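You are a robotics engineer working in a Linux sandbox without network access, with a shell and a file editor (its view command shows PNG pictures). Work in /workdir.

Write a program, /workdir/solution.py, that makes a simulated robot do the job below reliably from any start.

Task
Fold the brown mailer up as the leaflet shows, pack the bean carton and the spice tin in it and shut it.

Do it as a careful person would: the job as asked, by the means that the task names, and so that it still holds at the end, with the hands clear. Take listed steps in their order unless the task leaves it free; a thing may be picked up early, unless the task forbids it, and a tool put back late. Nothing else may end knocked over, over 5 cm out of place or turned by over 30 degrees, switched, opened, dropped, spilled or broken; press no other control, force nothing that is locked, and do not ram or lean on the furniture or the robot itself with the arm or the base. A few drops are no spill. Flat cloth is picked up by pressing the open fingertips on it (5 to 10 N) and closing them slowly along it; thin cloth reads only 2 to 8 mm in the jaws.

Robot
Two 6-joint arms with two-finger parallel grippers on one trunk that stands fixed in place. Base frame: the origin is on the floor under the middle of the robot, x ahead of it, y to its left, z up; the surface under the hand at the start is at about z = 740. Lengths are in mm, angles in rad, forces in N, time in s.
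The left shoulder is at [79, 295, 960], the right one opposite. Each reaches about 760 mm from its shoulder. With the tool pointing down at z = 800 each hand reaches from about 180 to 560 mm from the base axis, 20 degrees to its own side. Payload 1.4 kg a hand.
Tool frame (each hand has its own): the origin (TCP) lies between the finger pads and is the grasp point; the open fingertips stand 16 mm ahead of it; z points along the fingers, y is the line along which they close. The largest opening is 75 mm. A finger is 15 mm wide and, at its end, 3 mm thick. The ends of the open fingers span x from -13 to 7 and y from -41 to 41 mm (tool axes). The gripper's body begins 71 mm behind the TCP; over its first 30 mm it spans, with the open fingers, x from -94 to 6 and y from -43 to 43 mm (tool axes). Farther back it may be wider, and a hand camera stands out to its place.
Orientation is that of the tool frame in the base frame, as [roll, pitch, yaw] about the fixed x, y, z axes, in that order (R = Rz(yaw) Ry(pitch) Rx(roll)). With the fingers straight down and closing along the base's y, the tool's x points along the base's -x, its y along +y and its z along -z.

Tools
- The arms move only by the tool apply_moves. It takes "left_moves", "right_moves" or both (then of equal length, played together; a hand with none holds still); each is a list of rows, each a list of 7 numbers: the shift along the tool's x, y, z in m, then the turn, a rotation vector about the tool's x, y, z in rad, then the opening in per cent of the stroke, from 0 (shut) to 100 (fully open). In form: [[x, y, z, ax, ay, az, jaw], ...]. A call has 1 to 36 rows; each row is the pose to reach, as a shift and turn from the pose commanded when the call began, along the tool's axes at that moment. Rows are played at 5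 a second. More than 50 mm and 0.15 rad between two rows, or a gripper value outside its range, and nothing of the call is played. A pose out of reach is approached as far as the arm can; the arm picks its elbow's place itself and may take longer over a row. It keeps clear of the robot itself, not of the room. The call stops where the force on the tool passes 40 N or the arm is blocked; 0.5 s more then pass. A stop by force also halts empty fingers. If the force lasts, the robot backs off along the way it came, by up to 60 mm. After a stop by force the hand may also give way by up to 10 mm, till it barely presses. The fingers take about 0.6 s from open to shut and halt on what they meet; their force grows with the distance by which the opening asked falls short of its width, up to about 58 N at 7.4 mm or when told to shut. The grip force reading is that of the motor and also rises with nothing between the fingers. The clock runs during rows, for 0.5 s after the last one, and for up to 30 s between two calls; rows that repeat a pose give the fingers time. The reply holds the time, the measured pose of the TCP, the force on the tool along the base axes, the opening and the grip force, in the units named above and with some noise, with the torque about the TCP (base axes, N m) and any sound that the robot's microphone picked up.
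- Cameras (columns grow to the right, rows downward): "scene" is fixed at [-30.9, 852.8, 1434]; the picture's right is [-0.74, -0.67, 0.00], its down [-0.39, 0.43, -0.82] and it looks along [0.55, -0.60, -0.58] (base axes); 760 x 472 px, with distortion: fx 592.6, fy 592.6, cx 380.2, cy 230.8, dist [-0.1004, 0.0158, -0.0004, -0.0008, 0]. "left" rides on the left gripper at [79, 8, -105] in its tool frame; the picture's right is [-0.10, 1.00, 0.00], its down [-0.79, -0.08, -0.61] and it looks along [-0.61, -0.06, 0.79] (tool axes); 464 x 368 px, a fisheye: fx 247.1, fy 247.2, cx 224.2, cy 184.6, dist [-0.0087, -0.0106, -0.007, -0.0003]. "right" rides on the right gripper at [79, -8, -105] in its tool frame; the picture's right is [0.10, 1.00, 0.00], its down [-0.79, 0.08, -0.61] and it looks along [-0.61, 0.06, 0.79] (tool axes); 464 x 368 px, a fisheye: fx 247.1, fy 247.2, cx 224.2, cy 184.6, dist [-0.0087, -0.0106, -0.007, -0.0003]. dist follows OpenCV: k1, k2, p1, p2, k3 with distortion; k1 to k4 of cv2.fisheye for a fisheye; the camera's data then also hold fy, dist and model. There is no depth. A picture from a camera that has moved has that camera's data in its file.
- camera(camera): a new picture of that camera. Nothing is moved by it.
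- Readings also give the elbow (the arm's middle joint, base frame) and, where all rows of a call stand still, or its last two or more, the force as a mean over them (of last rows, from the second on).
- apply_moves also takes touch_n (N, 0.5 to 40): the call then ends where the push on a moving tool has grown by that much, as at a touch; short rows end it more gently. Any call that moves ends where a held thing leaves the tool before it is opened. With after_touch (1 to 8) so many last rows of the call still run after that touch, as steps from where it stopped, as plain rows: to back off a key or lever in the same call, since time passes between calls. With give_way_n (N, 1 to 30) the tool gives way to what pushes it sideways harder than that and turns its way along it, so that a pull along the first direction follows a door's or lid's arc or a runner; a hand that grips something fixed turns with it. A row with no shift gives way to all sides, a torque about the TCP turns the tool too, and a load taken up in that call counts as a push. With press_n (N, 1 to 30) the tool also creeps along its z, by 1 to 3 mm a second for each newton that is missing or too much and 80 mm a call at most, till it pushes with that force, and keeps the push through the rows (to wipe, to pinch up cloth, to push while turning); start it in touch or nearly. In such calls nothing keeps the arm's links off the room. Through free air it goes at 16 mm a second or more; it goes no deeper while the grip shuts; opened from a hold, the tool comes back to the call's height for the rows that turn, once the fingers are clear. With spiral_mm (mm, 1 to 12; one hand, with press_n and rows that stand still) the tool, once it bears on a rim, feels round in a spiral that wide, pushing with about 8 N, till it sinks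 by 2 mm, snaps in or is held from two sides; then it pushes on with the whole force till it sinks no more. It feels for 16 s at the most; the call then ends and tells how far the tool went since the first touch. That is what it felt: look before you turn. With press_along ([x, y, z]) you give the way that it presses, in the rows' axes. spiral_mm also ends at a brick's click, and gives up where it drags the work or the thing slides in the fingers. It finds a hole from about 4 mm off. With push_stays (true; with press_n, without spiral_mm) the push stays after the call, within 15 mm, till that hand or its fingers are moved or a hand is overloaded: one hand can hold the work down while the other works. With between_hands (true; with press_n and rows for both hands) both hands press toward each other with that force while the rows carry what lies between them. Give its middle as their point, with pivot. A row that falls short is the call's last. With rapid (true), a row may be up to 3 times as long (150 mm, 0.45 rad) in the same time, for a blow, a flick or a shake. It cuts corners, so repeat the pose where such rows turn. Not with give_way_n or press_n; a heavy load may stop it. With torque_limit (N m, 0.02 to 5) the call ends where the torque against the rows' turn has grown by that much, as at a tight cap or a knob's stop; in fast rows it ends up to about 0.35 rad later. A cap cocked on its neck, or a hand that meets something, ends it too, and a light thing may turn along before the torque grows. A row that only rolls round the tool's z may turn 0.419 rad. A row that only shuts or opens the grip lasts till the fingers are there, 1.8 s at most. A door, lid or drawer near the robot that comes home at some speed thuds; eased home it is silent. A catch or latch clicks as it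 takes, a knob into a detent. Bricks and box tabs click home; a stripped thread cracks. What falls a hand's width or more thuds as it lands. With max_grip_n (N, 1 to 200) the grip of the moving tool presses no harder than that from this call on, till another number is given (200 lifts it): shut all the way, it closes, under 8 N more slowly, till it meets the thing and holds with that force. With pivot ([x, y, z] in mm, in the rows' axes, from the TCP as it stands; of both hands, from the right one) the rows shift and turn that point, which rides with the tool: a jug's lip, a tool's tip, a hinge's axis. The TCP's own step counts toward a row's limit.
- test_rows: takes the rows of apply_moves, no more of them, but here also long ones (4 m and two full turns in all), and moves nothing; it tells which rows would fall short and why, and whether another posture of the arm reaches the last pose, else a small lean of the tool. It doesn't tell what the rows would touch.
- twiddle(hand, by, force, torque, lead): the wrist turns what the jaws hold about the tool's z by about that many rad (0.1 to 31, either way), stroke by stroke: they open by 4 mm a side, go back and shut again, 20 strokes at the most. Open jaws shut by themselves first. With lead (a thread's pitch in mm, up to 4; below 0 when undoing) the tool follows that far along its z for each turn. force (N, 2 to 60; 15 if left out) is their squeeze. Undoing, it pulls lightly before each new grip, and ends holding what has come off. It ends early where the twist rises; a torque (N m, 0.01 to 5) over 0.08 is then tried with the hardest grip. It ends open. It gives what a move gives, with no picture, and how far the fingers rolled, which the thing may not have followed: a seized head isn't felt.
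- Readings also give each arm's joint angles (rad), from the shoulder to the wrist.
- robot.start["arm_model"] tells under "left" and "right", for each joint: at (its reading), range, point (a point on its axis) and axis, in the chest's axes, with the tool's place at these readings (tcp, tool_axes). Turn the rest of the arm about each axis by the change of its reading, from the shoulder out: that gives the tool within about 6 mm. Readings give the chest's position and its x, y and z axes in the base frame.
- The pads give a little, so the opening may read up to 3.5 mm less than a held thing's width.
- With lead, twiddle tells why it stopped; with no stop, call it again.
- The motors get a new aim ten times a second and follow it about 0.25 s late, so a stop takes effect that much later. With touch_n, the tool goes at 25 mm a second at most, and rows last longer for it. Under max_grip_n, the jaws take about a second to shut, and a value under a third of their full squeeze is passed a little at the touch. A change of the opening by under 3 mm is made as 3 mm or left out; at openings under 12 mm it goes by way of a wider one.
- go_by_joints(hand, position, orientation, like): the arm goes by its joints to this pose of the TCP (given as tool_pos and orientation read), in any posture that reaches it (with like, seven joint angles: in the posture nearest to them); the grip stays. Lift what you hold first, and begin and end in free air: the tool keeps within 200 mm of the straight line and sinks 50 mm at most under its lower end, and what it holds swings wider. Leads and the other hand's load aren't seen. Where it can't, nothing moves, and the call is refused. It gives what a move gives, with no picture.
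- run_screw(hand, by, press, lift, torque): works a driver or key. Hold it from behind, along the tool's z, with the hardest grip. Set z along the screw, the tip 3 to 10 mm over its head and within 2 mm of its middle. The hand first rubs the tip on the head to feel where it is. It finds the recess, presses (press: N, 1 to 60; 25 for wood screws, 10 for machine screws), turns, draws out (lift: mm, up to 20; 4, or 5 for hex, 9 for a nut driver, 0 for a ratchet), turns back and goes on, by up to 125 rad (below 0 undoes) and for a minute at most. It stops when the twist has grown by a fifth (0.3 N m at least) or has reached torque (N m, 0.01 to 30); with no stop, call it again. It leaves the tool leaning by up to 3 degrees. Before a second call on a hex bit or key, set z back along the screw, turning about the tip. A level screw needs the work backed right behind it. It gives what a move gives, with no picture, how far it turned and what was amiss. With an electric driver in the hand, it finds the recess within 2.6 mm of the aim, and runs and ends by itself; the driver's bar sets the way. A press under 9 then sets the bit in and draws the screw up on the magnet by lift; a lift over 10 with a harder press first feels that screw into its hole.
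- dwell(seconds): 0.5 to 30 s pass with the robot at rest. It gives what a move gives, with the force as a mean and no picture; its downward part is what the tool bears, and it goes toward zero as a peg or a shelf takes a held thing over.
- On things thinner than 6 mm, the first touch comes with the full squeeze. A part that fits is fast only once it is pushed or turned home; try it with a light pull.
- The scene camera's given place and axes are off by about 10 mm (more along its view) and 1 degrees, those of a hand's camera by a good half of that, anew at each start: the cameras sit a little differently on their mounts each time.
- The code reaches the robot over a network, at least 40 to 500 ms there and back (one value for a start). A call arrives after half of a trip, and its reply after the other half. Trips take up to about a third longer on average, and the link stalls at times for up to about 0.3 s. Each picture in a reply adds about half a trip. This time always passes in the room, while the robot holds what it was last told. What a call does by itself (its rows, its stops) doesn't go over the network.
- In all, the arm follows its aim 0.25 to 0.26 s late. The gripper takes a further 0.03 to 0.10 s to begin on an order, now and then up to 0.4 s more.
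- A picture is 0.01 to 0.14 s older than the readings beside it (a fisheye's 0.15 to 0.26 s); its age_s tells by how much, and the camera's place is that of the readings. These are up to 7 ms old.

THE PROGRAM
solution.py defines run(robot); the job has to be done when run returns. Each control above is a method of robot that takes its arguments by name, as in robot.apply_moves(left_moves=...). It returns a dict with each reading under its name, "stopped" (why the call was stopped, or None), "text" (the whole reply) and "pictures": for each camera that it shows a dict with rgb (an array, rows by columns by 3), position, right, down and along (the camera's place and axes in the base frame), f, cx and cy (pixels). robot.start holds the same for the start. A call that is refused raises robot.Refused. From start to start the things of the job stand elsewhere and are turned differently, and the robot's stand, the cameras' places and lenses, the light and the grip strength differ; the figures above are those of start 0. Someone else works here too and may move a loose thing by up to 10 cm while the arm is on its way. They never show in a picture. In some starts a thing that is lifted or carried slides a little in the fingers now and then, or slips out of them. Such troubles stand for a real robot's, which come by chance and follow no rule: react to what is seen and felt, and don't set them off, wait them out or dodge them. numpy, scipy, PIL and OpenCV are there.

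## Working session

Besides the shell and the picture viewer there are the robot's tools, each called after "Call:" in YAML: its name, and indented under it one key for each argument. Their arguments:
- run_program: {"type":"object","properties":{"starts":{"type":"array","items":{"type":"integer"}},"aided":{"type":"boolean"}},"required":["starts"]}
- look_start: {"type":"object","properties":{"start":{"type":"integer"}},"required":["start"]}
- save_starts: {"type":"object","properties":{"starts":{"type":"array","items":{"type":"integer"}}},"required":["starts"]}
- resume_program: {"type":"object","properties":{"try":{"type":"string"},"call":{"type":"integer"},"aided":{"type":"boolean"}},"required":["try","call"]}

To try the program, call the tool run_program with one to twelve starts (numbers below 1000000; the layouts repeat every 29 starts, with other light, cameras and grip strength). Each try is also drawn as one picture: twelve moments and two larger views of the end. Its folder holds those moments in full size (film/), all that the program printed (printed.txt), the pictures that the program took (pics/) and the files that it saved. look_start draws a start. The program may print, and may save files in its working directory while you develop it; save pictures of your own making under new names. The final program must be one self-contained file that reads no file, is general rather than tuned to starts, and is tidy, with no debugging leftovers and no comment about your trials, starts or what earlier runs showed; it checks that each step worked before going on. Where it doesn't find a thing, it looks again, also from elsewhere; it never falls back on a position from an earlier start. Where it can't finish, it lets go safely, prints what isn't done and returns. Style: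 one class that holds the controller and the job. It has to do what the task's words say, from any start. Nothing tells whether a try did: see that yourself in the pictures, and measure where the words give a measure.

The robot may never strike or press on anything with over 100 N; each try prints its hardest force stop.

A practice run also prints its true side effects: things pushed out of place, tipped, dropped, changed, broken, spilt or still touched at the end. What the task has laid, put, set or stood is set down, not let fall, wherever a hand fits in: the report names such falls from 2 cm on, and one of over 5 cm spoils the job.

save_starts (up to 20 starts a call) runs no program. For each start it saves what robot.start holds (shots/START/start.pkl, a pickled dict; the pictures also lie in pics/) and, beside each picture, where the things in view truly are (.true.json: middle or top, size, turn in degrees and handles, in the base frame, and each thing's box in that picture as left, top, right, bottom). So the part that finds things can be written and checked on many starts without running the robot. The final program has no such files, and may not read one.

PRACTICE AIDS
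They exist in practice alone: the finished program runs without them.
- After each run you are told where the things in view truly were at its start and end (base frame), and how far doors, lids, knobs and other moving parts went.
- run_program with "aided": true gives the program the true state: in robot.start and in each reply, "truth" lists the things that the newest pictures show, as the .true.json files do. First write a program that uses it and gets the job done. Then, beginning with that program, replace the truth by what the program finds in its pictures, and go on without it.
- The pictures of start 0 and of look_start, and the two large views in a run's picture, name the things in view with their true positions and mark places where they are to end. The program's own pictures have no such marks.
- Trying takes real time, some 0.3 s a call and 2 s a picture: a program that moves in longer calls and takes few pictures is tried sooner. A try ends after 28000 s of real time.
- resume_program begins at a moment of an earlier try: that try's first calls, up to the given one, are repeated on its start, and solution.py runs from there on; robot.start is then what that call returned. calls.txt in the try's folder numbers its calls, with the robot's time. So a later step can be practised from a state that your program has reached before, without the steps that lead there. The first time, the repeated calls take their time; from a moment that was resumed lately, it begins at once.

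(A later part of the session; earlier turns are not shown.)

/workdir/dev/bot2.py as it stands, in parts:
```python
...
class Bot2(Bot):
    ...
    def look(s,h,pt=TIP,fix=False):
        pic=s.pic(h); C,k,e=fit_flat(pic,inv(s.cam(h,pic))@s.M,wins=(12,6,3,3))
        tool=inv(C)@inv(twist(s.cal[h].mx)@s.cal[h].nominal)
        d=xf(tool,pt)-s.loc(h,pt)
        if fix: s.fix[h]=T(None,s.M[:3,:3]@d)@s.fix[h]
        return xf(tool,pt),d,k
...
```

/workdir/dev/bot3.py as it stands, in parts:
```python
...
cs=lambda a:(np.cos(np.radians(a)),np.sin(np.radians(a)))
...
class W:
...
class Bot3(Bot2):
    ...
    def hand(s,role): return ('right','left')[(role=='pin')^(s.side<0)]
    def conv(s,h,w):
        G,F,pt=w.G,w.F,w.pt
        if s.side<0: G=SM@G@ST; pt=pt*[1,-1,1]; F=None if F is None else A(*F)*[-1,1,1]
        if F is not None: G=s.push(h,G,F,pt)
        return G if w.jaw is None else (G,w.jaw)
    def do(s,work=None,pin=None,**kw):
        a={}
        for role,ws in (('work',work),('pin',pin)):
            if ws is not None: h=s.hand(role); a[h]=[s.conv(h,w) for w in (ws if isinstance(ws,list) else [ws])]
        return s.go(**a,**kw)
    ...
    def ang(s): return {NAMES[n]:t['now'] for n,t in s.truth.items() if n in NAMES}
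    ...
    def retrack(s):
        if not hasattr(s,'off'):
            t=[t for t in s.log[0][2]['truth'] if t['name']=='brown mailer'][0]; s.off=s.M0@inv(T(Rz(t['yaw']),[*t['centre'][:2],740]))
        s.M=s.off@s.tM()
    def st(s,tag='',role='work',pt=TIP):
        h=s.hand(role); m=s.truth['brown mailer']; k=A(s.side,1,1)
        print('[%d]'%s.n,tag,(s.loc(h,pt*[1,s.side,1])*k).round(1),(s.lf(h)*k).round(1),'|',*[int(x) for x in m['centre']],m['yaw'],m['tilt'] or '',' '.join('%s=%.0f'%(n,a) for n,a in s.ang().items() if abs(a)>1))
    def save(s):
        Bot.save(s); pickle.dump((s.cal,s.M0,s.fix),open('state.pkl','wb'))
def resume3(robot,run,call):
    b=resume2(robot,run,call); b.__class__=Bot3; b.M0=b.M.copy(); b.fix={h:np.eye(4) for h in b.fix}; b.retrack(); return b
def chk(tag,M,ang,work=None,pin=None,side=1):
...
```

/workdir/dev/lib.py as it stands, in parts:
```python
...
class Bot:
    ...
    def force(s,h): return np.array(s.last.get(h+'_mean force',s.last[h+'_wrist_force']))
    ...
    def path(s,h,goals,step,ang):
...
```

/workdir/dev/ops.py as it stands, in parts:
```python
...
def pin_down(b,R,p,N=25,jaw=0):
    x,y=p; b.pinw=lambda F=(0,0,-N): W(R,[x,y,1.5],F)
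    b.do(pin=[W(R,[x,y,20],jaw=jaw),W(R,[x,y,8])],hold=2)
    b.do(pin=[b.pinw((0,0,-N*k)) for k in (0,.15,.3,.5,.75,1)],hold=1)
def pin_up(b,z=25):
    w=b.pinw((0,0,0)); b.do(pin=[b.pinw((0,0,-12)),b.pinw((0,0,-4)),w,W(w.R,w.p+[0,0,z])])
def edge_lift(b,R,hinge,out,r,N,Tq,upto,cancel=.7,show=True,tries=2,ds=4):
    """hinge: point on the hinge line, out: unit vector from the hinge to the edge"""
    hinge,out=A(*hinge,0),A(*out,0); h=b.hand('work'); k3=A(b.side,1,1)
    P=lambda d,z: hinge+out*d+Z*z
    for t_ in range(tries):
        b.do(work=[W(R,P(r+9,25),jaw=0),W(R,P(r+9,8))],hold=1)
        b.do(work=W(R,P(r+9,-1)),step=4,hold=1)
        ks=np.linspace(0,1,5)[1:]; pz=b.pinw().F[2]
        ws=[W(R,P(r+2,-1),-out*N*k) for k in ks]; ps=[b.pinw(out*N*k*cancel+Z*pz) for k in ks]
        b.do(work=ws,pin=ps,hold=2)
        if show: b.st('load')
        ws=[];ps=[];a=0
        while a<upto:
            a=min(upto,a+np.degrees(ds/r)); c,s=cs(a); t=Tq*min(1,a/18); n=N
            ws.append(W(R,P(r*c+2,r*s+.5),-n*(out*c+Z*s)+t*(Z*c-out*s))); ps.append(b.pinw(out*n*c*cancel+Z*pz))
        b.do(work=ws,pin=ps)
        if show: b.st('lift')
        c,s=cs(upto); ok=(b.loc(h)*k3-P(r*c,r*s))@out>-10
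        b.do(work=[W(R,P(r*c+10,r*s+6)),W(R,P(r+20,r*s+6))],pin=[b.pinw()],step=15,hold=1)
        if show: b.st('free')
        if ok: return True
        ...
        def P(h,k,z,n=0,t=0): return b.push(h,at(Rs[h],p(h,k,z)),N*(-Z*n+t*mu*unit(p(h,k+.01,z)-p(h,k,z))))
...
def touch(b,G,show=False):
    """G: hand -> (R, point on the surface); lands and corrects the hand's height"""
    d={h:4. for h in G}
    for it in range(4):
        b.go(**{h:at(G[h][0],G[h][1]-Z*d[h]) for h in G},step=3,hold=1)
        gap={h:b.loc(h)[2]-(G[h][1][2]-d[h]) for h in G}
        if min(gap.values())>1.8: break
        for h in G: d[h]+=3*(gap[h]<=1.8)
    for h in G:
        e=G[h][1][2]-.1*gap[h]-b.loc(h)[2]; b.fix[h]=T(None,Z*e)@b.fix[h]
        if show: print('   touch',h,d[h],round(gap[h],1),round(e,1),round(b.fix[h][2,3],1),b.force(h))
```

```bash
cd /workdir; cat > tmp/c1.py <<'E'
import sys; sys.path.insert(0,'/workdir/dev')
from ops import *
def rod(a,r,x,e=30,tilt=60,az=180,lead=0):
    c,s=cs(a); R=aim(az,tilt,90)
    if R[1,0]>0: R=aim(az,tilt,-90)
    up=np.sign(R[2,1]); return W(R,[x,61.7+r*c+1.5*s-lead*s,1.5+r*s-1.5*c+lead*c],pt=(6.5,up*(2.8+.2*e),16-e))
for xc,yc,yaw in ((300,0,-90),(360,0,-90),(360,-40,-105),(380,0,-90)):
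    M=T(Rz(yaw),[xc,yc,740]); print('station',xc,yc,yaw)
    chk('earlift',M,{},W(aim(180,25),[118,138,0]),W(aim(0,35),[70,-15,3]))
    for a in (16,45,85): chk('rod1 %d'%a,M,{'back':a},rod(a,138,149),W(aim(0,35),[70,-15,3]))
    for a in (45,90,120,155): chk('rod2 %d'%a,M,{'back':a},rod(a,176,105),W(aim(0,25,90),[-165,0,3]))
print(aim(180,60,90).round(2),aim(0,25,90).round(2))
E
python tmp/c1.py
```

```text
station 300 0 -90
earlift   work: tip-wingR 2  pin: tip-base -1
rod1 16   work: fing-wingR 0  pin: tip-base -1
rod1 45   work: fing-wingR 0  pin: tip-base -1
rod1 85   work: tip-wingR 1 | fing-wingR 0  pin: tip-base -1
rod2 45   work: fing-wingR 0  pin: UNREACH 147 q[  19.   14.  157.    0.   66. -118.]  GAP -1000
rod2 90   work: tip-lid 0 | fing-lid 0 | tip-wingR 0 | fing-wingR 0  pin: UNREACH 147 q[  19.   14.  157.    0.   66. -118.]  GAP -1000
rod2 120   work: tip-lid -1 | fing-lid 0 | tip-wingR -1 | fing-wingR -1  pin: UNREACH 147 q[  19.   14.  157.    0.   66. -118.]  GAP -1000
rod2 155   work: tip-lid 4 | fing-lid 0 | tip-wingR 4 | fing-wingR -1 | cam-shelf 5  pin: UNREACH 147 q[  19.   14.  157.    0.   66. -118.]  GAP -1000
station 360 0 -90
earlift   work: tip-wingR 2  pin: tip-base -1
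rod1 16   work: UNREACH 9 q[ 2. 96. 11. 70. 30.  3.]  pin: tip-base -1  GAP -2000
rod1 45   work: fing-wingR 0  pin: tip-base -1
rod1 85   work: tip-wingR 1 | fing-wingR 0  pin: tip-base -1
rod2 45   work: fing-wingR 0  pin: UNREACH 163 q[  15.   22.  143.    8.   66. -118.]  GAP -1000
rod2 90   work: tip-lid 0 | fing-lid 0 | tip-wingR 0 | fing-wingR 0  pin: UNREACH 163 q[  15.   22.  143.    8.   66. -118.]  GAP -1000
rod2 120   work: tip-lid -1 | fing-lid 0 | tip-wingR -1 | fing-wingR -1  pin: UNREACH 163 q[  15.   22.  143.    8.   66. -118.]  GAP -1000
rod2 155   work: tip-lid 4 | fing-lid 0 | tip-wingR 4 | fing-wingR -1  pin: UNREACH 163 q[  15.   22.  143.    8.   66. -118.]  GAP -1000
station 360 -40 -105
earlift   work: tip-wingR 2  pin: tip-base -1
rod1 16   work: fing-wingR 0  pin: tip-base -1
rod1 45   work: fing-wingR 0  pin: tip-base -1
rod1 85   work: tip-wingR 1 | fing-wingR 0  pin: tip-base -1 | wrist-lid 10 | wrist-tuck 9
rod2 45   work: fing-wingR 0  pin: UNREACH 206 q[  19.   31.  125.   22.   65. -118.]  GAP -1000
rod2 90   work: tip-lid 0 | fing-lid 0 | tip-wingR 0 | fing-wingR 0  pin: UNREACH 206 q[  19.   31.  125.   22.   65. -118.]  GAP -1000
rod2 120   work: tip-lid -1 | fing-lid 0 | tip-wingR -1 | fing-wingR -1  pin: UNREACH 206 q[  19.   31.  125.   22.   65. -118.]  GAP -1000
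rod2 155   work: tip-lid 4 | fing-lid 0 | tip-wingR 4 | fing-wingR -1 | cam-shelf 5  pin: UNREACH 206 q[  19.   31.  125.   22.   65. -118.]  GAP -1000
station 380 0 -90
earlift   work: tip-wingR 2  pin: tip-base -1
rod1 16   work: UNREACH 27 q[  1. 100.   2.  74.  30.   4.]  pin: tip-base -1  GAP -2000
rod1 45   work: fing-wingR 0  pin: tip-base -1
rod1 85   work: tip-wingR 1 | fing-wingR 0  pin: tip-base -1
rod2 45   work: UNREACH 14 q[ 6. 91.  2. 76. 31. 12.]  pin: UNREACH 166 q[  14.   24.  138.   11.   66. -118.]  GAP -1000
rod2 90   work: tip-lid 0 | fing-lid 0 | tip-wingR 0 | fing-wingR 0  pin: UNREACH 166 q[  14.   24.  138.   11.   66. -118.]  GAP -1000
rod2 120   work: tip-lid -1 | fing-lid 0 | tip-wingR -1 | fing-wingR -1  pin: UNREACH 166 q[  14.   24.  138.   11.   66. -118.]  GAP -1000
rod2 155   work: tip-lid 4 | fing-lid 0 | tip-wingR 4 | fing-wingR -1  pin: UNREACH 166 q[  14.   24.  138.   11.   66. -118.]  GAP -1000
[[-0.   -0.5  -0.87]
 [-1.    0.    0.  ]
 [-0.    0.87 -0.5 ]] [[-0.    0.91  0.42]
 [ 1.    0.    0.  ]
 [-0.    0.42 -0.91]]
```

```bash
cd /workdir; python - <<'E'
s=open('dev/ops.py').read()
s=s.replace("""    b.do(pin=[W(R,[x,y,20],jaw=jaw),W(R,[x,y,8])],hold=2)
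""","""    b.do(pin=[W(R,[x,y,20],jaw=jaw),W(R,[x,y,8])]); land(b,'pin',R,[x,y,3])
""").replace("W(R,[x,y,1.5],F)","W(R,[x,y,2],F)").replace("for k in (0,.15,.3,.5,.75,1)","for k in (.15,.4,.7,1)")
s=s.replace("""        b.do(work=[W(R,P(r+9,25),jaw=0),W(R,P(r+9,8))],hold=1)
        b.do(work=W(R,P(r+9,-1)),step=4,hold=1)
""","""        b.do(work=[W(R,P(r+9,25),jaw=0),W(R,P(r+9,6))])
        if t_==0 and feel: land(b,'work',R,P(r+9,0))
        else: b.do(work=W(R,P(r+9,-1)),step=4,hold=1)
""").replace("tries=2,ds=4","tries=2,ds=4,feel=True")
s+='''
def land(b,role,R,p):
    w=W(R,p); G=b.conv(b.hand(role),w); touch(b,{b.hand(role):(G[:3,:3],xf(G,TIP))},True)
def rod(a,r,x,e=30,tilt=60,az=168,lead=0,T=0):
    c,s=cs(a); R=aim(az,tilt,90)
    return W(R,[x,61.7+r*c+1.5*s-lead*s,1.5+r*s-1.5*c+lead*c],A(0,-s,c)*T,pt=(6.5,2.8+.2*e,16-e))
'''
open('dev/ops.py','w').write(s)
E
cat > solution.py <<'E'
import sys; sys.path.insert(0,'/workdir/dev')
from ops import *
def run(robot):
    b=resume3(robot,'036',47); b.retrack()
    R=aim(180,25); b.do(work=W(R,[118,138,50]))
    pin_down(b,aim(0,35),(70,-15),N=27)
    land(b,'work',R,[165,140,0]) if 0 else None
    b.do(work=W(R,[165,140,10])); land(b,'work',R,[165,140,0]); b.do(work=W(R,[165,140,20]))
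    edge_lift(b,R,(118,61.7),(0,1),64.6,15,5.7,40,feel=False)
    b.save(); b.pic('scene')
    if b.ang()['back']<8: return
    b.do(work=W(R,[190,170,70])); w=rod(14,138,149); b.do(work=W(w.R,w.p+[45,0,0],pt=w.pt)); b.do(work=w,step=15,hold=1); b.st('in')
    for top in (30,50,70,85):
        k=lambda a:min(1,(a-14)/18)
        b.do(work=[rod(a,138,149,lead=22*k(a),T=2.7*k(a)) for a in np.arange(top-15,top+1,5)],hold=1); b.st(top)
    b.pic('scene')
    b.do(work=[rod(a,138,149) for a in (80,70,60,50,40)],hold=1); b.st('rest')
    b.save()
E
```

```text
(no output)
```

Call:
resume_program:
  try: "036_start12"
  call: 47
  aided: true

```text
start 12: the program ran to its end; ended at 109 s after 18 calls; force stops 0; side effects: sampler is still touched; picture: runs/040_start12/film.png
truly, at the start (base frame, mm): brown mailer middle [376.0, -12.0, 741.0], turned -94.0 degrees; bean carton middle [499.0, 350.0, 751.0], turned -21.0 degrees; brown mailer inside top [380.0, -13.0, 743.0], turned -94.0 degrees; spice tin middle [559.0, -252.0, 749.0], turned -167.0 degrees; brown mailer right inner wall middle [361.0, -223.0, 741.0], turned to 0.0 degrees (shut 90.0, open 0.0); brown mailer right wall top middle [364.0, -187.0, 741.0], turned to 0.0 degrees (shut 90.0, open 0.0); brown mailer right outer wall middle [367.0, -149.0, 741.0], turned to 0.0 degrees (shut 90.0, open 0.0); brown mailer right front ear middle [273.0, -133.0, 741.0], turned to -0.0 degrees (shut 90.0, open 0.0); brown mailer left inner wall middle [391.0, 199.0, 741.0], turned to 0.0 degrees (shut 90.0, open 0.0); brown mailer right back ear middle [461.0, -146.0, 741.0], turned to 0.0 degrees (shut 90.0, open 0.0); brown mailer left wall top middle [388.0, 162.0, 741.0],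 turned to 0.0 degrees (shut 90.0, open 0.0); brown mailer left front ear middle [291.0, 122.0, 741.0], turned to -0.0 degrees (shut 90.0, open 0.0)
truly, at the end (base frame, mm): brown mailer middle [376.0, -12.0, 741.0], turned -94.0 degrees; bean carton middle [499.0, 350.0, 751.0], turned -21.0 degrees; brown mailer inside top [380.0, -13.0, 743.0], turned -94.0 degrees; spice tin middle [397.0, -539.0, 749.0], turned 160.0 degrees; brown mailer right lid wing middle [558.0, -143.0, 742.0], turned to 0.1 degrees (shut 90.0, open 0.0); brown mailer right outer wall middle [367.0, -150.0, 742.0], turned to 0.0 degrees (shut 90.0, open 0.0); brown mailer right back ear middle [461.0, -146.0, 742.0], turned to 0.3 degrees (shut 90.0, open 0.0); brown mailer front wall middle [281.0, -6.0, 742.0], turned to 0.0 degrees (shut 90.0, open 0.0); brown mailer right front ear middle [273.0, -133.0, 742.0], turned to 0.0 degrees (shut 90.0, open 0.0); brown mailer right wall top middle [364.0, -187.0, 742.0], turned to -0.0 degrees (shut 90.0, open 0.0); brown mailer back wall middle [472.0, -19.0, 742.0], turned to 0.0 degrees (shut 90.0, open 0.0); brown mailer lid middle [565.0, -26.0, 742.0], turned to -0.0 degrees (shut 90.0, open 0.0); brown mailer right inner wall middle [361.0, -224.0, 742.0], turned to -0.0 degrees (shut 90.0, open 0.0); brown mailer tuck flap middle [655.0, -32.0, 742.0], turned to -0.0 degrees (shut 90.0, open 0.0); brown mailer left outer wall middle [386.0, 125.0, 741.0], turned to 0.0 degrees (shut 90.0, open 0.0); brown mailer left front ear middle [291.0, 121.0, 742.0], turned to 0.0 degrees (shut 90.0, open 0.0)
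truly, parts that move: brown mailer right inner wall turns from 90 (shut) to 0 (open) degrees: 0 at the start, 0 to 0 on the way, -0 at the end; brown mailer right wall top turns from 90 (shut) to 0 (open) degrees: 0 at the start, 0 to 0 on the way, -0 at the end; brown mailer right outer wall turns from 90 (shut) to 0 (open) degrees: 0 at the start, 0 to 0 on the way, 0 at the end; brown mailer right front ear turns from 90 (shut) to 0 (open) degrees: -0 at the start, -0 to -0 on the way, 0 at the end; brown mailer left inner wall turns from 90 (shut) to 0 (open) degrees: 0 at the start, 0 to 0 on the way, -0 at the end; brown mailer right back ear turns from 90 (shut) to 0 (open) degrees: 0 at the start, 0 to 0.7 on the way, 0.3 at the end; brown mailer left wall top turns from 90 (shut) to 0 (open) degrees: 0 at the start, 0 to 0 on the way, -0 at the end; brown mailer left front ear turns from 90 (shut) to 0 (open) degrees: -0 at the start, -0 to -0 on the way, 0 at the end
   touch left 4.0 3.3 0.4 0.4 [-0.5  2.5  6.2]
   touch right 4.0 2.0 1.8 1.8 [-0.6 -0.3  0.3]
[57] load [116.9 121.6  -2.6] [ 1.2 11.7  2.1] | 376 -12 741 -94.0  
[58] lift [130.   38.4  35.7] [-0.2  3.  -1. ] | 376 -12 741 -94.0  
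[59] free [116.7 147.   49.9] [ 0.9 -4.4  0.6] | 376 -12 741 -94.0  
[62] load [118.1 122.3  -2.7] [ 0.9 12.1  1.6] | 376 -12 741 -94.0  
[63] lift [130.7  38.8  35.7] [-1.   3.8 -0.9] | 376 -12 741 -94.0  
[64] free [116.7 146.5  48.9] [ 1.5 -4.   1.4] | 376 -12 741 -94.0
```

```bash
cd /workdir; python - <<'E'
s=open('dev/ops.py').read()
s=s.replace("""        if min(gap.values())>1.8: break
        for h in G: d[h]+=3*(gap[h]<=1.8)
""","""        on={h:gap[h]>2.5 and b.force(h)[2]>4.5 for h in G}
        if all(on.values()): break
        for h in G: d[h]+=3*(not on[h])
""").replace("for it in range(4):\n        b.go(**{h:at(G","for it in range(5):\n        b.go(**{h:at(G")
s=s.replace("ws=[W(R,P(r+2,-1),-out*N*k) for k in ks]","ws=[W(R,P(r+2,-1),-out*N*k-Z*3) for k in ks]")
open('dev/ops.py','w').write(s)
E
```

```text
(no output)
```

Call:
resume_program:
  try: "036_start12"
  call: 47
  aided: true

```text
start 12: the program ran to its end; ended at 110 s after 19 calls; force stops 0; side effects: sampler is still touched; picture: runs/041_start12/film.png
truly, at the start (base frame, mm): brown mailer middle [376.0, -12.0, 741.0], turned -94.0 degrees; bean carton middle [499.0, 350.0, 751.0], turned -21.0 degrees; brown mailer inside top [380.0, -13.0, 743.0], turned -94.0 degrees; spice tin middle [559.0, -252.0, 749.0], turned -167.0 degrees; brown mailer right inner wall middle [361.0, -223.0, 741.0], turned to 0.0 degrees (shut 90.0, open 0.0); brown mailer right wall top middle [364.0, -187.0, 741.0], turned to 0.0 degrees (shut 90.0, open 0.0); brown mailer right outer wall middle [367.0, -149.0, 741.0], turned to 0.0 degrees (shut 90.0, open 0.0); brown mailer right front ear middle [273.0, -133.0, 741.0], turned to -0.0 degrees (shut 90.0,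 open 0.0); brown mailer left inner wall middle [391.0, 199.0, 741.0], turned to 0.0 degrees (shut 90.0, open 0.0); brown mailer right back ear middle [461.0, -146.0, 741.0], turned to 0.0 degrees (shut 90.0, open 0.0); brown mailer left wall top middle [388.0, 162.0, 741.0], turned to 0.0 degrees (shut 90.0, open 0.0); brown mailer left front ear middle [291.0, 122.0, 741.0], turned to -0.0 degrees (shut 90.0, open 0.0)
truly, at the end (base frame, mm): brown mailer middle [376.0, -12.0, 741.0], turned -94.0 degrees; bean carton middle [499.0, 350.0, 751.0], turned -21.0 degrees; brown mailer inside top [380.0, -13.0, 743.0], turned -94.0 degrees; spice tin middle [397.0, -539.0, 749.0], turned 160.0 degrees; brown mailer right lid wing middle [558.0, -143.0, 742.0], turned to 0.0 degrees (shut 90.0, open 0.0); brown mailer right back ear middle [461.0, -146.0, 742.0], turned to 0.4 degrees (shut 90.0, open 0.0); brown mailer right outer wall middle [367.0, -150.0, 741.0], turned to 0.0 degrees (shut 90.0, open 0.0); brown mailer front wall middle [281.0, -6.0, 742.0], turned to 0.0 degrees (shut 90.0, open 0.0); brown mailer right front ear middle [273.0, -133.0, 742.0], turned to 0.0 degrees (shut 90.0, open 0.0); brown mailer right wall top middle [364.0, -187.0, 742.0], turned to -0.0 degrees (shut 90.0, open 0.0); brown mailer back wall middle [472.0, -19.0, 741.0], turned to -0.0 degrees (shut 90.0, open 0.0); brown mailer lid middle [565.0, -26.0, 742.0], turned to 0.2 degrees (shut 90.0, open 0.0); brown mailer right inner wall middle [361.0, -223.0, 742.0], turned to -0.0 degrees (shut 90.0, open 0.0); brown mailer tuck flap middle [655.0, -32.0, 742.0], turned to 0.0 degrees (shut 90.0, open 0.0); brown mailer left outer wall middle [386.0, 125.0, 741.0], turned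 to -0.0 degrees (shut 90.0, open 0.0); brown mailer left front ear middle [291.0, 121.0, 742.0], turned to -0.0 degrees (shut 90.0, open 0.0)
truly, parts that move: brown mailer right inner wall turns from 90 (shut) to 0 (open) degrees: 0 at the start, 0 to 0 on the way, -0 at the end; brown mailer right wall top turns from 90 (shut) to 0 (open) degrees: 0 at the start, 0 to 0 on the way, -0 at the end; brown mailer right outer wall turns from 90 (shut) to 0 (open) degrees: 0 at the start, 0 to 0 on the way, 0 at the end; brown mailer right front ear turns from 90 (shut) to 0 (open) degrees: -0 at the start, -0 to -0 on the way, 0 at the end; brown mailer left inner wall turns from 90 (shut) to 0 (open) degrees: 0 at the start, 0 to 0 on the way, -0 at the end; brown mailer right back ear turns from 90 (shut) to 0 (open) degrees: 0 at the start, 0 to 0.4 on the way, 0.4 at the end; brown mailer left wall top turns from 90 (shut) to 0 (open) degrees: 0 at the start, 0 to 0 on the way, -0 at the end; brown mailer left front ear turns from 90 (shut) to 0 (open) degrees: -0 at the start, -0 to -0 on the way, -0 at the end
   touch left 4.0 3.3 0.4 0.4 [-0.3  2.4  6.6]
   touch right 7.0 2.6 4.1 4.1 [-1.2 -0.4  5.1]
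[58] load [117.4 119.7  -2.6] [ 1.3 11.5  6.1] | 376 -12 741 -94.0  
[59] lift [130.   38.3  35.6] [-1.1  3.3 -0.7] | 376 -12 741 -94.0  
[60] free [115.5 148.8  50.2] [ 0.2 -0.4  0.4] | 376 -12 741 -94.0  
[63] load [118.  120.8  -2.5] [ 1.8 10.4  6.9] | 376 -12 741 -94.0  
[64] lift [130.1  39.   35.1] [-0.7  3.3 -0.4] | 376 -12 741 -94.0  
[65] free [116.5 147.5  48. ] [ 0.2 -3.8  0.6] | 376 -12 741 -94.0
```

```bash
cd /workdir; cat > solution.py <<'E'
import sys; sys.path.insert(0,'/workdir/dev')
from ops import *
def run(robot):
    b=resume3(robot,'036',47); b.retrack()
    R=aim(180,25); b.do(work=W(R,[118,138,50]))
    pin_down(b,aim(0,35),(70,-15),N=27)
    b.do(work=W(R,[118,138,10])); land(b,'work',R,[118,138,0]); print(b.look('right'))
    out=A(0,1,0)
    for N in (9,15):
        b.do(work=[W(R,[118,138,12]),W(R,[118,138,-1])],step=6,hold=1); b.st('down')
        for n in (3,6,9,12,15):
            if n<=N: b.do(work=W(R,[118,128,-1],-out*n-Z*2),pin=b.pinw(out*n*.7-Z*27),hold=1); b.st(n)
        print(b.look('right'))
        for z in (2,5,8,12):
            b.do(work=W(R,[118,128,z],-out*N+Z*z*.3),hold=1); b.st('z%d'%z); print('      ',b.ang()['back'],b.ang()['bearR'])
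        b.do(work=W(R,[118,138,15]),hold=1)
    b.save()
E
```

```text
(no output)
```

Call:
resume_program:
  try: "036_start12"
  call: 47
  aided: true

```text
start 12: the program ran to its end; ended at 117 s after 30 calls; force stops 0; side effects: sampler is still touched; picture: runs/042_start12/film.png
truly, at the start (base frame, mm): brown mailer middle [376.0, -12.0, 741.0], turned -94.0 degrees; bean carton middle [499.0, 350.0, 751.0], turned -21.0 degrees; brown mailer inside top [380.0, -13.0, 743.0], turned -94.0 degrees; spice tin middle [559.0, -252.0, 749.0], turned -167.0 degrees; brown mailer right inner wall middle [361.0, -223.0, 741.0], turned to 0.0 degrees (shut 90.0, open 0.0); brown mailer right wall top middle [364.0, -187.0, 741.0], turned to 0.0 degrees (shut 90.0, open 0.0); brown mailer right outer wall middle [367.0, -149.0, 741.0], turned to 0.0 degrees (shut 90.0, open 0.0); brown mailer right front ear middle [273.0, -133.0, 741.0], turned to -0.0 degrees (shut 90.0, open 0.0); brown mailer left inner wall middle [391.0, 199.0, 741.0], turned to 0.0 degrees (shut 90.0, open 0.0); brown mailer right back ear middle [461.0, -146.0, 741.0], turned to 0.0 degrees (shut 90.0, open 0.0); brown mailer left wall top middle [388.0, 162.0, 741.0], turned to 0.0 degrees (shut 90.0, open 0.0); brown mailer left front ear middle [291.0, 122.0, 741.0], turned to -0.0 degrees (shut 90.0, open 0.0)
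truly, at the end (base frame, mm): brown mailer middle [376.0, -12.0, 741.0], turned -94.0 degrees; bean carton middle [499.0, 350.0, 751.0], turned -21.0 degrees; brown mailer inside top [380.0, -13.0, 743.0], turned -94.0 degrees; spice tin middle [397.0, -539.0, 749.0], turned 160.0 degrees; brown mailer right back ear middle [461.0, -146.0, 742.0], turned to 1.0 degrees (shut 90.0, open 0.0); brown mailer right lid wing middle [557.0, -143.0, 742.0], turned to 0.1 degrees (shut 90.0, open 0.0); brown mailer right outer wall middle [366.0, -150.0, 742.0], turned to 0.0 degrees (shut 90.0, open 0.0); brown mailer front wall middle [281.0, -6.0, 742.0], turned to 0.0 degrees (shut 90.0, open 0.0); brown mailer right front ear middle [273.0, -133.0, 742.0], turned to 0.0 degrees (shut 90.0, open 0.0); brown mailer right wall top middle [364.0, -187.0, 742.0], turned to -0.0 degrees (shut 90.0, open 0.0); brown mailer back wall middle [472.0, -19.0, 742.0], turned to 0.0 degrees (shut 90.0, open 0.0); brown mailer lid middle [565.0, -26.0, 742.0], turned to -0.0 degrees (shut 90.0, open 0.0); brown mailer right inner wall middle [361.0, -224.0, 742.0], turned to -0.0 degrees (shut 90.0, open 0.0); brown mailer tuck flap middle [655.0, -33.0, 742.0], turned to -0.1 degrees (shut 90.0, open 0.0); brown mailer left outer wall middle [386.0, 125.0, 742.0], turned to 0.0 degrees (shut 90.0, open 0.0); brown mailer left front ear middle [292.0, 121.0, 742.0], turned to 0.0 degrees (shut 90.0, open 0.0)
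truly, parts that move: brown mailer right inner wall turns from 90 (shut) to 0 (open) degrees: 0 at the start, 0 to 0 on the way, -0 at the end; brown mailer right wall top turns from 90 (shut) to 0 (open) degrees: 0 at the start, 0 to 0 on the way, -0 at the end; brown mailer right outer wall turns from 90 (shut) to 0 (open) degrees: 0 at the start, 0 to 0 on the way, 0 at the end; brown mailer right front ear turns from 90 (shut) to 0 (open) degrees: -0 at the start, -0 to -0 on the way, 0 at the end; brown mailer left inner wall turns from 90 (shut) to 0 (open) degrees: 0 at the start, 0 to 0 on the way, -0 at the end; brown mailer right back ear turns from 90 (shut) to 0 (open) degrees: 0 at the start, 0 to 3.5 on the way, 1 at the end; brown mailer left wall top turns from 90 (shut) to 0 (open) degrees: 0 at the start, 0 to 0 on the way, -0 at the end; brown mailer left front ear turns from 90 (shut) to 0 (open) degrees: -0 at the start, -0 to -0 on the way, 0 at the end
   touch left 4.0 3.3 0.4 0.4 [-0.3  2.4  6.6]
   touch right 7.0 2.5 4.2 4.2 [-2.9 -1.3  5.1]
(array([120.74, 136.77,   0.7 ]), array([ 1.76, -0.16,  0.96]), 189)
[56] down [119.2 136.7   1.1] [ 1.4 -1.6  1.9] | 376 -12 741 -94.0  
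[57] 3 [119.5 132.3  -0.3] [1.7 5.  6.4] | 376 -12 741 -94.0  
[58] 6 [119.6 129.2  -0.6] [1.  6.2 5.5] | 376 -12 741 -94.0  
[59] 9 [119.5 124.3  -0.9] [1.7 4.9 4.8] | 376 -12 741 -94.0  
(array([120.8 , 128.06,   0.71]), array([1.3 , 3.78, 1.58]), 183)
[61] z2 [118.9 124.2   0.1] [0.9 7.4 0.6] | 376 -12 741 -94.0  
       -0.0 -0.0
[62] z5 [118.9 124.5   1.5] [ 1.3  6.9 -3.1] | 376 -12 741 -94.0  
       0.6 0.3
[63] z8 [119.2 124.6   3.6] [-0.3  8.2 -3. ] | 376 -12 741 -94.0  back=2
       2.3 0.5
[64] z12 [118.9 124.6   8.3] [-0.4  7.2 -2.4] | 376 -12 741 -94.0  bearR=4 back=5
       5.1 3.5
[66] down [116.1 136.4   1.5] [0.2 0.1 1.3] | 376 -12 741 -94.0  
[67] 3 [114.7 131.1  -0.5] [0.6 6.  6.8] | 376 -12 741 -94.0  
[68] 6 [115.3 129.2  -0.8] [0.7 3.2 4.9] | 376 -12 741 -94.0  
[69] 9 [115.1 127.7  -1.4] [-0.9  8.5  7.6] | 376 -12 741 -94.0  
[70] 12 [115.  122.6  -1.5] [ 1.2 10.8  6.6] | 376 -12 741 -94.0  
[71] 15 [115.2 122.1  -1.9] [0.5 8.7 6.3] | 376 -12 741 -94.0  
(array([116.21, 128.27,   0.36]), array([0.98, 6.16, 2.26]), 181)
[73] z2 [115.  122.3  -0.4] [-0.4 13.6  1. ] | 376 -12 741 -94.0  
       0.0 0.2
[74] z5 [114.5 122.9   0.3] [-0.5 11.6 -2. ] | 376 -12 741 -94.0  
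       0.3 0.3
[75] z8 [114.7 122.7   4. ] [-0.5 12.9 -1.6] | 376 -12 741 -94.0  back=3
       3.0 0.7
[76] z12 [115.1 122.5   8.4] [-0.4 13.1 -2.5] | 376 -12 741 -94.0  back=7
       6.9 1.0
```

```bash
cd /workdir; head -14 runs/042_start12/printed.txt
```

```text
   touch left 4.0 3.3 0.4 0.4 [-0.3  2.4  6.6]
   touch right 7.0 2.5 4.2 4.2 [-2.9 -1.3  5.1]
(array([120.74, 136.77,   0.7 ]), array([ 1.76, -0.16,  0.96]), 189)
[56] down [119.2 136.7   1.1] [ 1.4 -1.6  1.9] | 376 -12 741 -94.0  
[57] 3 [119.5 132.3  -0.3] [1.7 5.  6.4] | 376 -12 741 -94.0  
[58] 6 [119.6 129.2  -0.6] [1.  6.2 5.5] | 376 -12 741 -94.0  
[59] 9 [119.5 124.3  -0.9] [1.7 4.9 4.8] | 376 -12 741 -94.0  
(array([120.8 , 128.06,   0.71]), array([1.3 , 3.78, 1.58]), 183)
[61] z2 [118.9 124.2   0.1] [0.9 7.4 0.6] | 376 -12 741 -94.0  
       -0.0 -0.0
[62] z5 [118.9 124.5   1.5] [ 1.3  6.9 -3.1] | 376 -12 741 -94.0  
       0.6 0.3
[63] z8 [119.2 124.6   3.6] [-0.3  8.2 -3. ] | 376 -12 741 -94.0  back=2
       2.3 0.5
```

```bash
cd /workdir; cat > solution.py <<'E'
import sys; sys.path.insert(0,'/workdir/dev')
from ops import *
def run(robot):
    b=resume3(robot,'042',55); b.retrack(); b.fix['right'][2,3]=4.2; b.fix['left'][2,3]=.4
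    R=aim(180,25); b.pinw=lambda F=(0,0,-27): W(aim(0,35),[70,-15,2],F)
    out=A(0,1,0); r=64.6; X=118
    P=lambda d,z: A(X,61.7+d,z)
    for N,ds in ((15,1.5),):
        b.do(work=[W(R,[118,138,12]),W(R,[118,138,-1])],step=6,hold=1)
        b.do(work=[W(R,P(r+2,-1),-out*N*k-Z*2) for k in (.25,.5,.75,1)],pin=[b.pinw(out*N*k*.7-Z*27) for k in (.25,.5,.75,1)],hold=2); b.st('load')
        for a0 in (0,4,8,12,16,20,24,28,32,36):
            ws=[]
            for a in np.linspace(a0,a0+4,4)[1:]:
                c,s=cs(a); t=5.7*min(1,a/18); ws.append(W(R,P(r*c+2,r*s+.5),-N*(out*c+Z*s)+t*(Z*c-out*s)))
            b.do(work=ws); an=b.ang(); b.st('%d slip %.1f'%(a,b.loc('right')[2]-r*cs(an['back'])[1]-18*cs(an['bearR'])[1]))
            if an['back']<a-10: break
        b.do(work=W(R,[118,138,45]),hold=1); b.st('free')
    b.save()
E
```

```text
(no output)
```

Call:
resume_program:
  try: "042_start12"
  call: 55
  aided: true

```text
start 12: the program ran to its end; ended at 98 s after 6 calls; force stops 0; side effects: sampler is still touched; picture: runs/043_start12/film.png
truly, at the start (base frame, mm): brown mailer middle [376.0, -12.0, 741.0], turned -94.0 degrees; bean carton middle [499.0, 350.0, 751.0], turned -21.0 degrees; brown mailer inside top [380.0, -13.0, 743.0], turned -94.0 degrees; spice tin middle [559.0, -252.0, 749.0], turned -167.0 degrees; brown mailer right inner wall middle [361.0, -223.0, 741.0], turned to 0.0 degrees (shut 90.0, open 0.0); brown mailer right wall top middle [364.0, -187.0, 741.0], turned to 0.0 degrees (shut 90.0, open 0.0); brown mailer right outer wall middle [367.0, -149.0, 741.0], turned to 0.0 degrees (shut 90.0, open 0.0); brown mailer right front ear middle [273.0, -133.0, 741.0], turned to -0.0 degrees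 (shut 90.0, open 0.0); brown mailer left inner wall middle [391.0, 199.0, 741.0], turned to 0.0 degrees (shut 90.0, open 0.0); brown mailer right back ear middle [461.0, -146.0, 741.0], turned to 0.0 degrees (shut 90.0, open 0.0); brown mailer left wall top middle [388.0, 162.0, 741.0], turned to 0.0 degrees (shut 90.0, open 0.0); brown mailer left front ear middle [291.0, 122.0, 741.0], turned to -0.0 degrees (shut 90.0, open 0.0)
truly, at the end (base frame, mm): brown mailer middle [376.0, -12.0, 741.0], turned -94.0 degrees; bean carton middle [499.0, 350.0, 751.0], turned -21.0 degrees; brown mailer inside top [380.0, -13.0, 743.0], turned -94.0 degrees; spice tin middle [397.0, -539.0, 749.0], turned 160.0 degrees; brown mailer right back ear middle [461.0, -146.0, 742.0], turned to 1.0 degrees (shut 90.0, open 0.0); brown mailer right lid wing middle [557.0, -143.0, 742.0], turned to -0.0 degrees (shut 90.0, open 0.0); brown mailer right outer wall middle [367.0, -149.0, 742.0], turned to 0.0 degrees (shut 90.0, open 0.0); brown mailer front wall middle [281.0, -6.0, 742.0], turned to 0.0 degrees (shut 90.0, open 0.0); brown mailer right front ear middle [273.0, -133.0, 742.0], turned to 0.0 degrees (shut 90.0, open 0.0); brown mailer right wall top middle [364.0, -187.0, 742.0], turned to -0.0 degrees (shut 90.0, open 0.0); brown mailer back wall middle [472.0, -19.0, 742.0], turned to 0.2 degrees (shut 90.0, open 0.0); brown mailer lid middle [565.0, -26.0, 742.0], turned to -0.3 degrees (shut 90.0, open 0.0); brown mailer right inner wall middle [361.0, -223.0, 742.0], turned to -0.0 degrees (shut 90.0, open 0.0); brown mailer left outer wall middle [386.0, 125.0, 741.0], turned to 0.0 degrees (shut 90.0, open 0.0); brown mailer tuck flap middle [655.0, -32.0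, 742.0], turned to -0.0 degrees (shut 90.0, open 0.0); brown mailer left front ear middle [291.0, 122.0, 742.0], turned to 0.0 degrees (shut 90.0, open 0.0)
truly, parts that move: brown mailer right inner wall turns from 90 (shut) to 0 (open) degrees: 0 at the start, 0 to 0 on the way, -0 at the end; brown mailer right wall top turns from 90 (shut) to 0 (open) degrees: 0 at the start, 0 to 0 on the way, -0 at the end; brown mailer right outer wall turns from 90 (shut) to 0 (open) degrees: 0 at the start, 0 to 0 on the way, 0 at the end; brown mailer right front ear turns from 90 (shut) to 0 (open) degrees: -0 at the start, -0 to -0 on the way, 0 at the end; brown mailer left inner wall turns from 90 (shut) to 0 (open) degrees: 0 at the start, 0 to 0 on the way, -0 at the end; brown mailer right back ear turns from 90 (shut) to 0 (open) degrees: 0 at the start, 0 to 1 on the way, 1 at the end; brown mailer left wall top turns from 90 (shut) to 0 (open) degrees: 0 at the start, 0 to 0 on the way, -0 at the end; brown mailer left front ear turns from 90 (shut) to 0 (open) degrees: -0 at the start, -0 to -0 on the way, 0 at the end
[57] load [119.2 121.3  -1.8] [ 1.9 10.4  5.5] | 376 -12 741 -94.0  
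[58] 4 slip -0.1 [118.  122.5   0.8] [ 1.  11.4 -1.4] | 376 -12 741 -94.0  
[59] 8 slip 0.1 [118.1 122.2   4. ] [ 0.3 14.2 -2.2] | 376 -12 741 -94.0  back=3
[60] 12 slip 9.6 [125.1  69.5  10.2] [-0.5 -0.3  0.8] | 376 -12 741 -94.0  
[61] free [117.2 133.   41.8] [-0.4 -0.  -1.1] | 376 -12 741 -94.0
```

```bash
cd /workdir; cat > solution.py <<'E'
import sys; sys.path.insert(0,'/workdir/dev')
from ops import *
def run(robot):
    b=resume3(robot,'042',55); b.retrack(); b.fix['right'][2,3]=4.2; b.fix['left'][2,3]=.4
    b.pinw=lambda F=(0,0,-27): W(aim(0,35),[70,-15,2],F)
    out=A(0,1,0); r=64.6
    for N,X,R in ((15,118,aim(180,25)),(10,118,aim(180,25)),(15,113,aim(180,25)),(15,118,aim(180,12)),(15,118,Rx(-8)@aim(180,30)),(22,118,aim(180,25))):
        P=lambda d,z: A(X,61.7+d,z); o=''
        b.do(work=[W(R,[X,137,12]),W(R,[X,137,-1])],step=6,hold=1)
        b.do(work=[W(R,P(r+2,-1),-out*N*k-Z*2) for k in (.25,.5,.75,1)],pin=[b.pinw(out*N*k*.7-Z*27) for k in (.25,.5,.75,1)],hold=2); print(N,X,b.loc('right'),b.lf('right'))
        for a in np.arange(4,25,2):
            c,s=cs(a); t=5.7*min(1,a/18)
            b.do(work=W(R,P(r*c+2,r*s+.5),-N*(out*c+Z*s)+t*(Z*c-out*s))); an=b.ang(); p=b.loc('right')
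            o+=' %.1f/%.1f/%.1f/%.0f'%(an['back'],an['bearR'],p[2]-r*cs(an['back'])[1]-(X-100)*cs(an['bearR'])[1],b.lf('right')[1])
            if p[1]<100: break
        print(o)
        b.do(work=W(R,[118,138,30]),pin=b.pinw(),hold=1)
E
```

```text
(no output)
```

Call:
resume_program:
  try: "042_start12"
  call: 55
  aided: true

```text
start 12: the program ran to its end; ended at 159 s after 50 calls; force stops 0; side effects: sampler is still touched; picture: runs/044_start12/film.png
truly, at the start (base frame, mm): brown mailer middle [376.0, -12.0, 741.0], turned -94.0 degrees; bean carton middle [499.0, 350.0, 751.0], turned -21.0 degrees; brown mailer inside top [380.0, -13.0, 743.0], turned -94.0 degrees; spice tin middle [559.0, -252.0, 749.0], turned -167.0 degrees; brown mailer right inner wall middle [361.0, -223.0, 741.0], turned to 0.0 degrees (shut 90.0, open 0.0); brown mailer right wall top middle [364.0, -187.0, 741.0], turned to 0.0 degrees (shut 90.0, open 0.0); brown mailer right outer wall middle [367.0, -149.0, 741.0], turned to 0.0 degrees (shut 90.0, open 0.0); brown mailer right front ear middle [273.0, -133.0, 741.0], turned to -0.0 degrees (shut 90.0, open 0.0); brown mailer left inner wall middle [391.0, 199.0, 741.0], turned to 0.0 degrees (shut 90.0, open 0.0); brown mailer right back ear middle [461.0, -146.0, 741.0], turned to 0.0 degrees (shut 90.0, open 0.0); brown mailer left wall top middle [388.0, 162.0, 741.0], turned to 0.0 degrees (shut 90.0, open 0.0); brown mailer left front ear middle [291.0, 122.0, 741.0], turned to -0.0 degrees (shut 90.0, open 0.0)
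truly, at the end (base frame, mm): brown mailer middle [392.0, -14.0, 741.0], turned -99.0 degrees; bean carton middle [499.0, 350.0, 751.0], turned -21.0 degrees; brown mailer inside top [395.0, -15.0, 743.0], turned -99.0 degrees; spice tin middle [397.0, -539.0, 749.0], turned 160.0 degrees; brown mailer right back ear middle [465.0, -155.0, 743.0], turned to 3.6 degrees (shut 90.0, open 0.0); brown mailer right lid wing middle [561.0, -160.0, 742.0], turned to 0.2 degrees (shut 90.0, open 0.0); brown mailer right outer wall middle [370.0, -150.0, 742.0], turned to 0.0 degrees (shut 90.0, open 0.0); brown mailer front wall middle [297.0, 0.0, 742.0], turned to 0.0 degrees (shut 90.0, open 0.0); brown mailer right front ear middle [279.0, -126.0, 742.0], turned to 0.0 degrees (shut 90.0, open 0.0); brown mailer right wall top middle [365.0, -187.0, 742.0], turned to -0.0 degrees (shut 90.0, open 0.0); brown mailer back wall middle [486.0, -29.0, 742.0], turned to 0.0 degrees (shut 90.0, open 0.0); brown mailer lid middle [579.0, -44.0, 742.0], turned to -0.0 degrees (shut 90.0, open 0.0); brown mailer right inner wall middle [359.0, -224.0, 742.0], turned to -0.0 degrees (shut 90.0, open 0.0); brown mailer tuck flap middle [668.0, -57.0, 742.0], turned to 0.1 degrees (shut 90.0, open 0.0); brown mailer left outer wall middle [413.0, 121.0, 742.0], turned to 0.0 degrees (shut 90.0, open 0.0); brown mailer left front ear middle [318.0, 126.0, 742.0], turned to 0.0 degrees (shut 90.0, open 0.0)
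truly, parts that move: brown mailer right inner wall turns from 90 (shut) to 0 (open) degrees: 0 at the start, 0 to 0 on the way, -0 at the end; brown mailer right wall top turns from 90 (shut) to 0 (open) degrees: 0 at the start, 0 to 0 on the way, -0 at the end; brown mailer right outer wall turns from 90 (shut) to 0 (open) degrees: 0 at the start, 0 to 0.1 on the way, 0 at the end; brown mailer right front ear turns from 90 (shut) to 0 (open) degrees: -0 at the start, -0 to -0 on the way, 0 at the end; brown mailer left inner wall turns from 90 (shut) to 0 (open) degrees: 0 at the start, 0 to 0 on the way, 0 at the end; brown mailer right back ear turns from 90 (shut) to 0 (open) degrees: 0 at the start, 0 to 17.5 on the way, 3.6 at the end; brown mailer left wall top turns from 90 (shut) to 0 (open) degrees: 0 at the start, 0 to 0 on the way, 0 at the end; brown mailer left front ear turns from 90 (shut) to 0 (open) degrees: -0 at the start, -0 to -0 on the way, 0 at the end
15 118 [119.18 120.47  -2.14] [ 1.8  12.4   4.52]
 -0.0/0.0/1.0/13 0.0/0.6/1.6/13 1.6/2.9/1.8/14 3.0/4.6/1.9/14 4.2/6.5/2.0/14 -0.0/0.6/13.0/-3
10 118 [116.07 125.72  -1.  ] [0.25 8.35 7.33]
 -0.0/-0.0/1.1/9 0.7/2.1/1.9/12 1.5/3.5/2.4/9 0.0/0.6/6.1/2 0.0/0.6/7.6/4
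15 113 [112.32 121.67  -1.69] [ 2.03 10.94  6.16]
 -0.0/-0.0/0.6/12 0.4/0.5/1.2/13 1.9/2.2/1.7/15 3.5/3.6/1.5/14 -0.0/0.9/8.2/-0
15 118 [117.34 122.26  -1.02] [1.35 9.46 5.41]
 -0.0/-0.0/1.4/13 -0.0/0.0/2.5/14 -0.0/0.0/8.6/1
15 118 [117.88 121.37  -0.69] [1.37 8.88 5.  ]
 0.0/0.2/0.7/14 0.9/1.8/1.2/14 3.0/4.3/1.1/14 4.8/6.1/1.1/12 5.2/6.6/1.7/13 6.7/8.6/1.7/14 9.1/12.4/1.4/10 10.7/13.3/1.8/13 11.6/15.4/1.6/11 12.1/15.7/2.1/17 13.2/17.5/2.0/16
22 118 [117.97 117.09  -3.04] [ 1.55 17.73  3.96]
 -0.0/0.0/-1.4/17 0.0/3.6/7.1/-0
```

```bash
cd /workdir; cat > solution.py <<'E'
import sys; sys.path.insert(0,'/workdir/dev')
from ops import *
def run(robot):
    b=resume3(robot,'039',68); b.side=-1; b.fix['right'][2,3]=3.8; b.fix['left'][2,3]=3.2
    X=22; out=A(0,-1,0); r=67.4
    b.do(work=W(aim(90,20,90),[X,-138,25]),pin=W(aim(-90,30),[X,30,25]))
    pin_down(b,aim(-90,30),(X,30),N=25)
    P=lambda d,z: A(X,-61.6-d,z)
    for N,lean in ((14,10),(14,20),(14,30),(9,20),(20,20)):
        R=aim(90,lean,90); o=''
        b.do(work=W(R,P(r+9,10))); land(b,'work',R,P(r+9,0))
        b.do(work=[W(R,P(r+2,-1),-out*N*k-Z*2) for k in (.25,.5,.75,1)],pin=[b.pinw(out*N*k*.7-Z*25) for k in (.25,.5,.75,1)],hold=2); print(N,lean,b.loc('left'),b.lf('left'))
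        for a in np.arange(4,17,2):
            c,s=cs(a); t=5.7*min(1,a/18)
            b.do(work=W(R,P(r*c+2,r*s+.5),-N*(out*c+Z*s)+t*(Z*c-out*s))); an=b.ang(); p=b.loc('left')
            o+=' %.1f/%.1f/%.0f'%(an['front'],p[2]-r*cs(an['front'])[1],b.lf('left')[1])
            if p[1]>-100: break
        print(o)
        b.do(work=W(R,[X,-138,25]),pin=b.pinw(),hold=1)
    b.st()
E
python - <<'E'
import sys; sys.path.insert(0,'/workdir/dev')
from ops import *
M=T(Rz(-170),[377,-43,740])
for roll in (90,-90): chk('',M,{},W(aim(90,20,roll),[22,-138,0]),W(aim(-90,30),[22,30,3]),-1)
E
```

```text
   work: tip-front 5  pin: tip-base -1
   work: UNREACH 69 q[  31.   27.  134.    6.   75. -118.]  pin: tip-base -1  GAP -1000
```

Call:
resume_program:
  try: "039_start12"
  call: 68
  aided: true

```text
start 12: the program ran to its end; ended at 172 s after 38 calls; force stops 0; side effects: sampler is still touched; picture: runs/045_start12/film.png
truly, at the start (base frame, mm): brown mailer middle [376.0, -12.0, 741.0], turned -94.0 degrees; bean carton middle [499.0, 350.0, 751.0], turned -21.0 degrees; brown mailer inside top [380.0, -13.0, 743.0], turned -94.0 degrees; spice tin middle [559.0, -252.0, 749.0], turned -167.0 degrees; brown mailer right inner wall middle [361.0, -223.0, 741.0], turned to 0.0 degrees (shut 90.0, open 0.0); brown mailer right wall top middle [364.0, -187.0, 741.0], turned to 0.0 degrees (shut 90.0, open 0.0); brown mailer right outer wall middle [367.0, -149.0, 741.0], turned to 0.0 degrees (shut 90.0, open 0.0); brown mailer right front ear middle [273.0, -133.0, 741.0], turned to -0.0 degrees (shut 90.0, open 0.0); brown mailer left inner wall middle [391.0, 199.0, 741.0], turned to 0.0 degrees (shut 90.0, open 0.0); brown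 mailer right back ear middle [461.0, -146.0, 741.0], turned to 0.0 degrees (shut 90.0, open 0.0); brown mailer left wall top middle [388.0, 162.0, 741.0], turned to 0.0 degrees (shut 90.0, open 0.0); brown mailer left front ear middle [291.0, 122.0, 741.0], turned to -0.0 degrees (shut 90.0, open 0.0)
truly, at the end (base frame, mm): brown mailer middle [375.0, -34.0, 741.0], turned -169.0 degrees; bean carton middle [499.0, 350.0, 751.0], turned -21.0 degrees; brown mailer inside top [376.0, -38.0, 743.0], turned -169.0 degrees; spice tin middle [397.0, -539.0, 749.0], turned 160.0 degrees; brown mailer front wall middle [358.0, 59.0, 742.0], turned to 0.0 degrees (shut 90.0, open 0.0); brown mailer back wall middle [393.0, -128.0, 742.0], turned to 0.0 degrees (shut 90.0, open 0.0); brown mailer left front ear middle [483.0, 82.0, 742.0], turned to 0.0 degrees (shut 90.0, open 0.0); brown mailer left back ear middle [518.0, -103.0, 742.0], turned to 0.1 degrees (shut 90.0, open 0.0); brown mailer left outer wall middle [511.0, -9.0, 742.0], turned to 0.0 degrees (shut 90.0, open 0.0); brown mailer lid middle [411.0, -220.0, 742.0], turned to -0.0 degrees (shut 90.0, open 0.0); brown mailer right back ear middle [268.0, -151.0, 742.0], turned to 0.1 degrees (shut 90.0, open 0.0); brown mailer left wall top middle [547.0, -2.0, 742.0], turned to 0.0 degrees (shut 90.0, open 0.0); brown mailer right outer wall middle [240.0, -60.0, 742.0], turned to 0.0 degrees (shut 90.0, open 0.0); brown mailer right front ear middle [233.0, 34.0, 742.0], turned to 0.1 degrees (shut 90.0, open 0.0); brown mailer left lid wing middle [526.0, -199.0, 742.0], turned to 0.1 degrees (shut 90.0, open 0.0); brown mailer left inner wall middle [583.0, 5.0, 742.0], turned to 0.0 degrees (shut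 90.0, open 0.0)
truly, parts that move: brown mailer right inner wall turns from 90 (shut) to 0 (open) degrees: 0 at the start, 0 to 0 on the way, 0 at the end; brown mailer right wall top turns from 90 (shut) to 0 (open) degrees: 0 at the start, 0 to 0.1 on the way, 0 at the end; brown mailer right outer wall turns from 90 (shut) to 0 (open) degrees: 0 at the start, 0 to 0 on the way, 0 at the end; brown mailer right front ear turns from 90 (shut) to 0 (open) degrees: -0 at the start, -0 to 0.1 on the way, 0.1 at the end; brown mailer left inner wall turns from 90 (shut) to 0 (open) degrees: 0 at the start, 0 to 0 on the way, 0 at the end; brown mailer right back ear turns from 90 (shut) to 0 (open) degrees: 0 at the start, 0 to 0.1 on the way, 0.1 at the end; brown mailer left wall top turns from 90 (shut) to 0 (open) degrees: 0 at the start, 0 to 0 on the way, 0 at the end; brown mailer left front ear turns from 90 (shut) to 0 (open) degrees: -0 at the start, -0 to -0 on the way, 0 at the end
   touch right 4.0 3.8 -0.2 3.6 [-2.5 -2.6 11.5]
   touch left 4.0 2.8 0.9 4.1 [0.  0.3 6. ]
14 10 [ -24.16 -123.26    1.93] [  1.52 -11.46   1.96]
 -0.0/12.9/1
   touch left 4.0 3.6 0.0 4.1 [-2.   1.   6.2]
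14 20 [-32.69 -96.9   14.5 ] [ 1.85 -1.31  1.37]
 -0.0/19.8/-0
   touch left 4.0 3.4 0.2 4.3 [-2.5  2.7  5.7]
14 30 [ -30.63 -105.52   15.17] [ 1.16 -0.92  1.07]
 -0.0/21.8/1 -0.0/24.4/1 -0.0/27.9/-1 -0.0/29.8/0
   touch left 4.0 3.8 -0.2 4.2 [-3.1  2.6  7.6]
9 20 [ -23.15 -125.09    1.15] [ 1.61 -6.07  1.46]
 -0.0/11.9/0 -0.0/15.9/0 -0.0/18.9/0 -0.0/21.6/0 -0.0/25.7/1 -0.0/27.3/-0 -0.0/30.2/0
   touch left 4.0 3.6 -0.0 4.2 [-1.8  0.9  4.8]
20 20 [-36.15 -83.3   22.51] [ 1.   -0.89 -0.04]
 0.0/29.1/1
[106]  [  23.1 -135.7   25.6] [-0.1  0.9 -2. ] | 375 -34 741 -169.0
```

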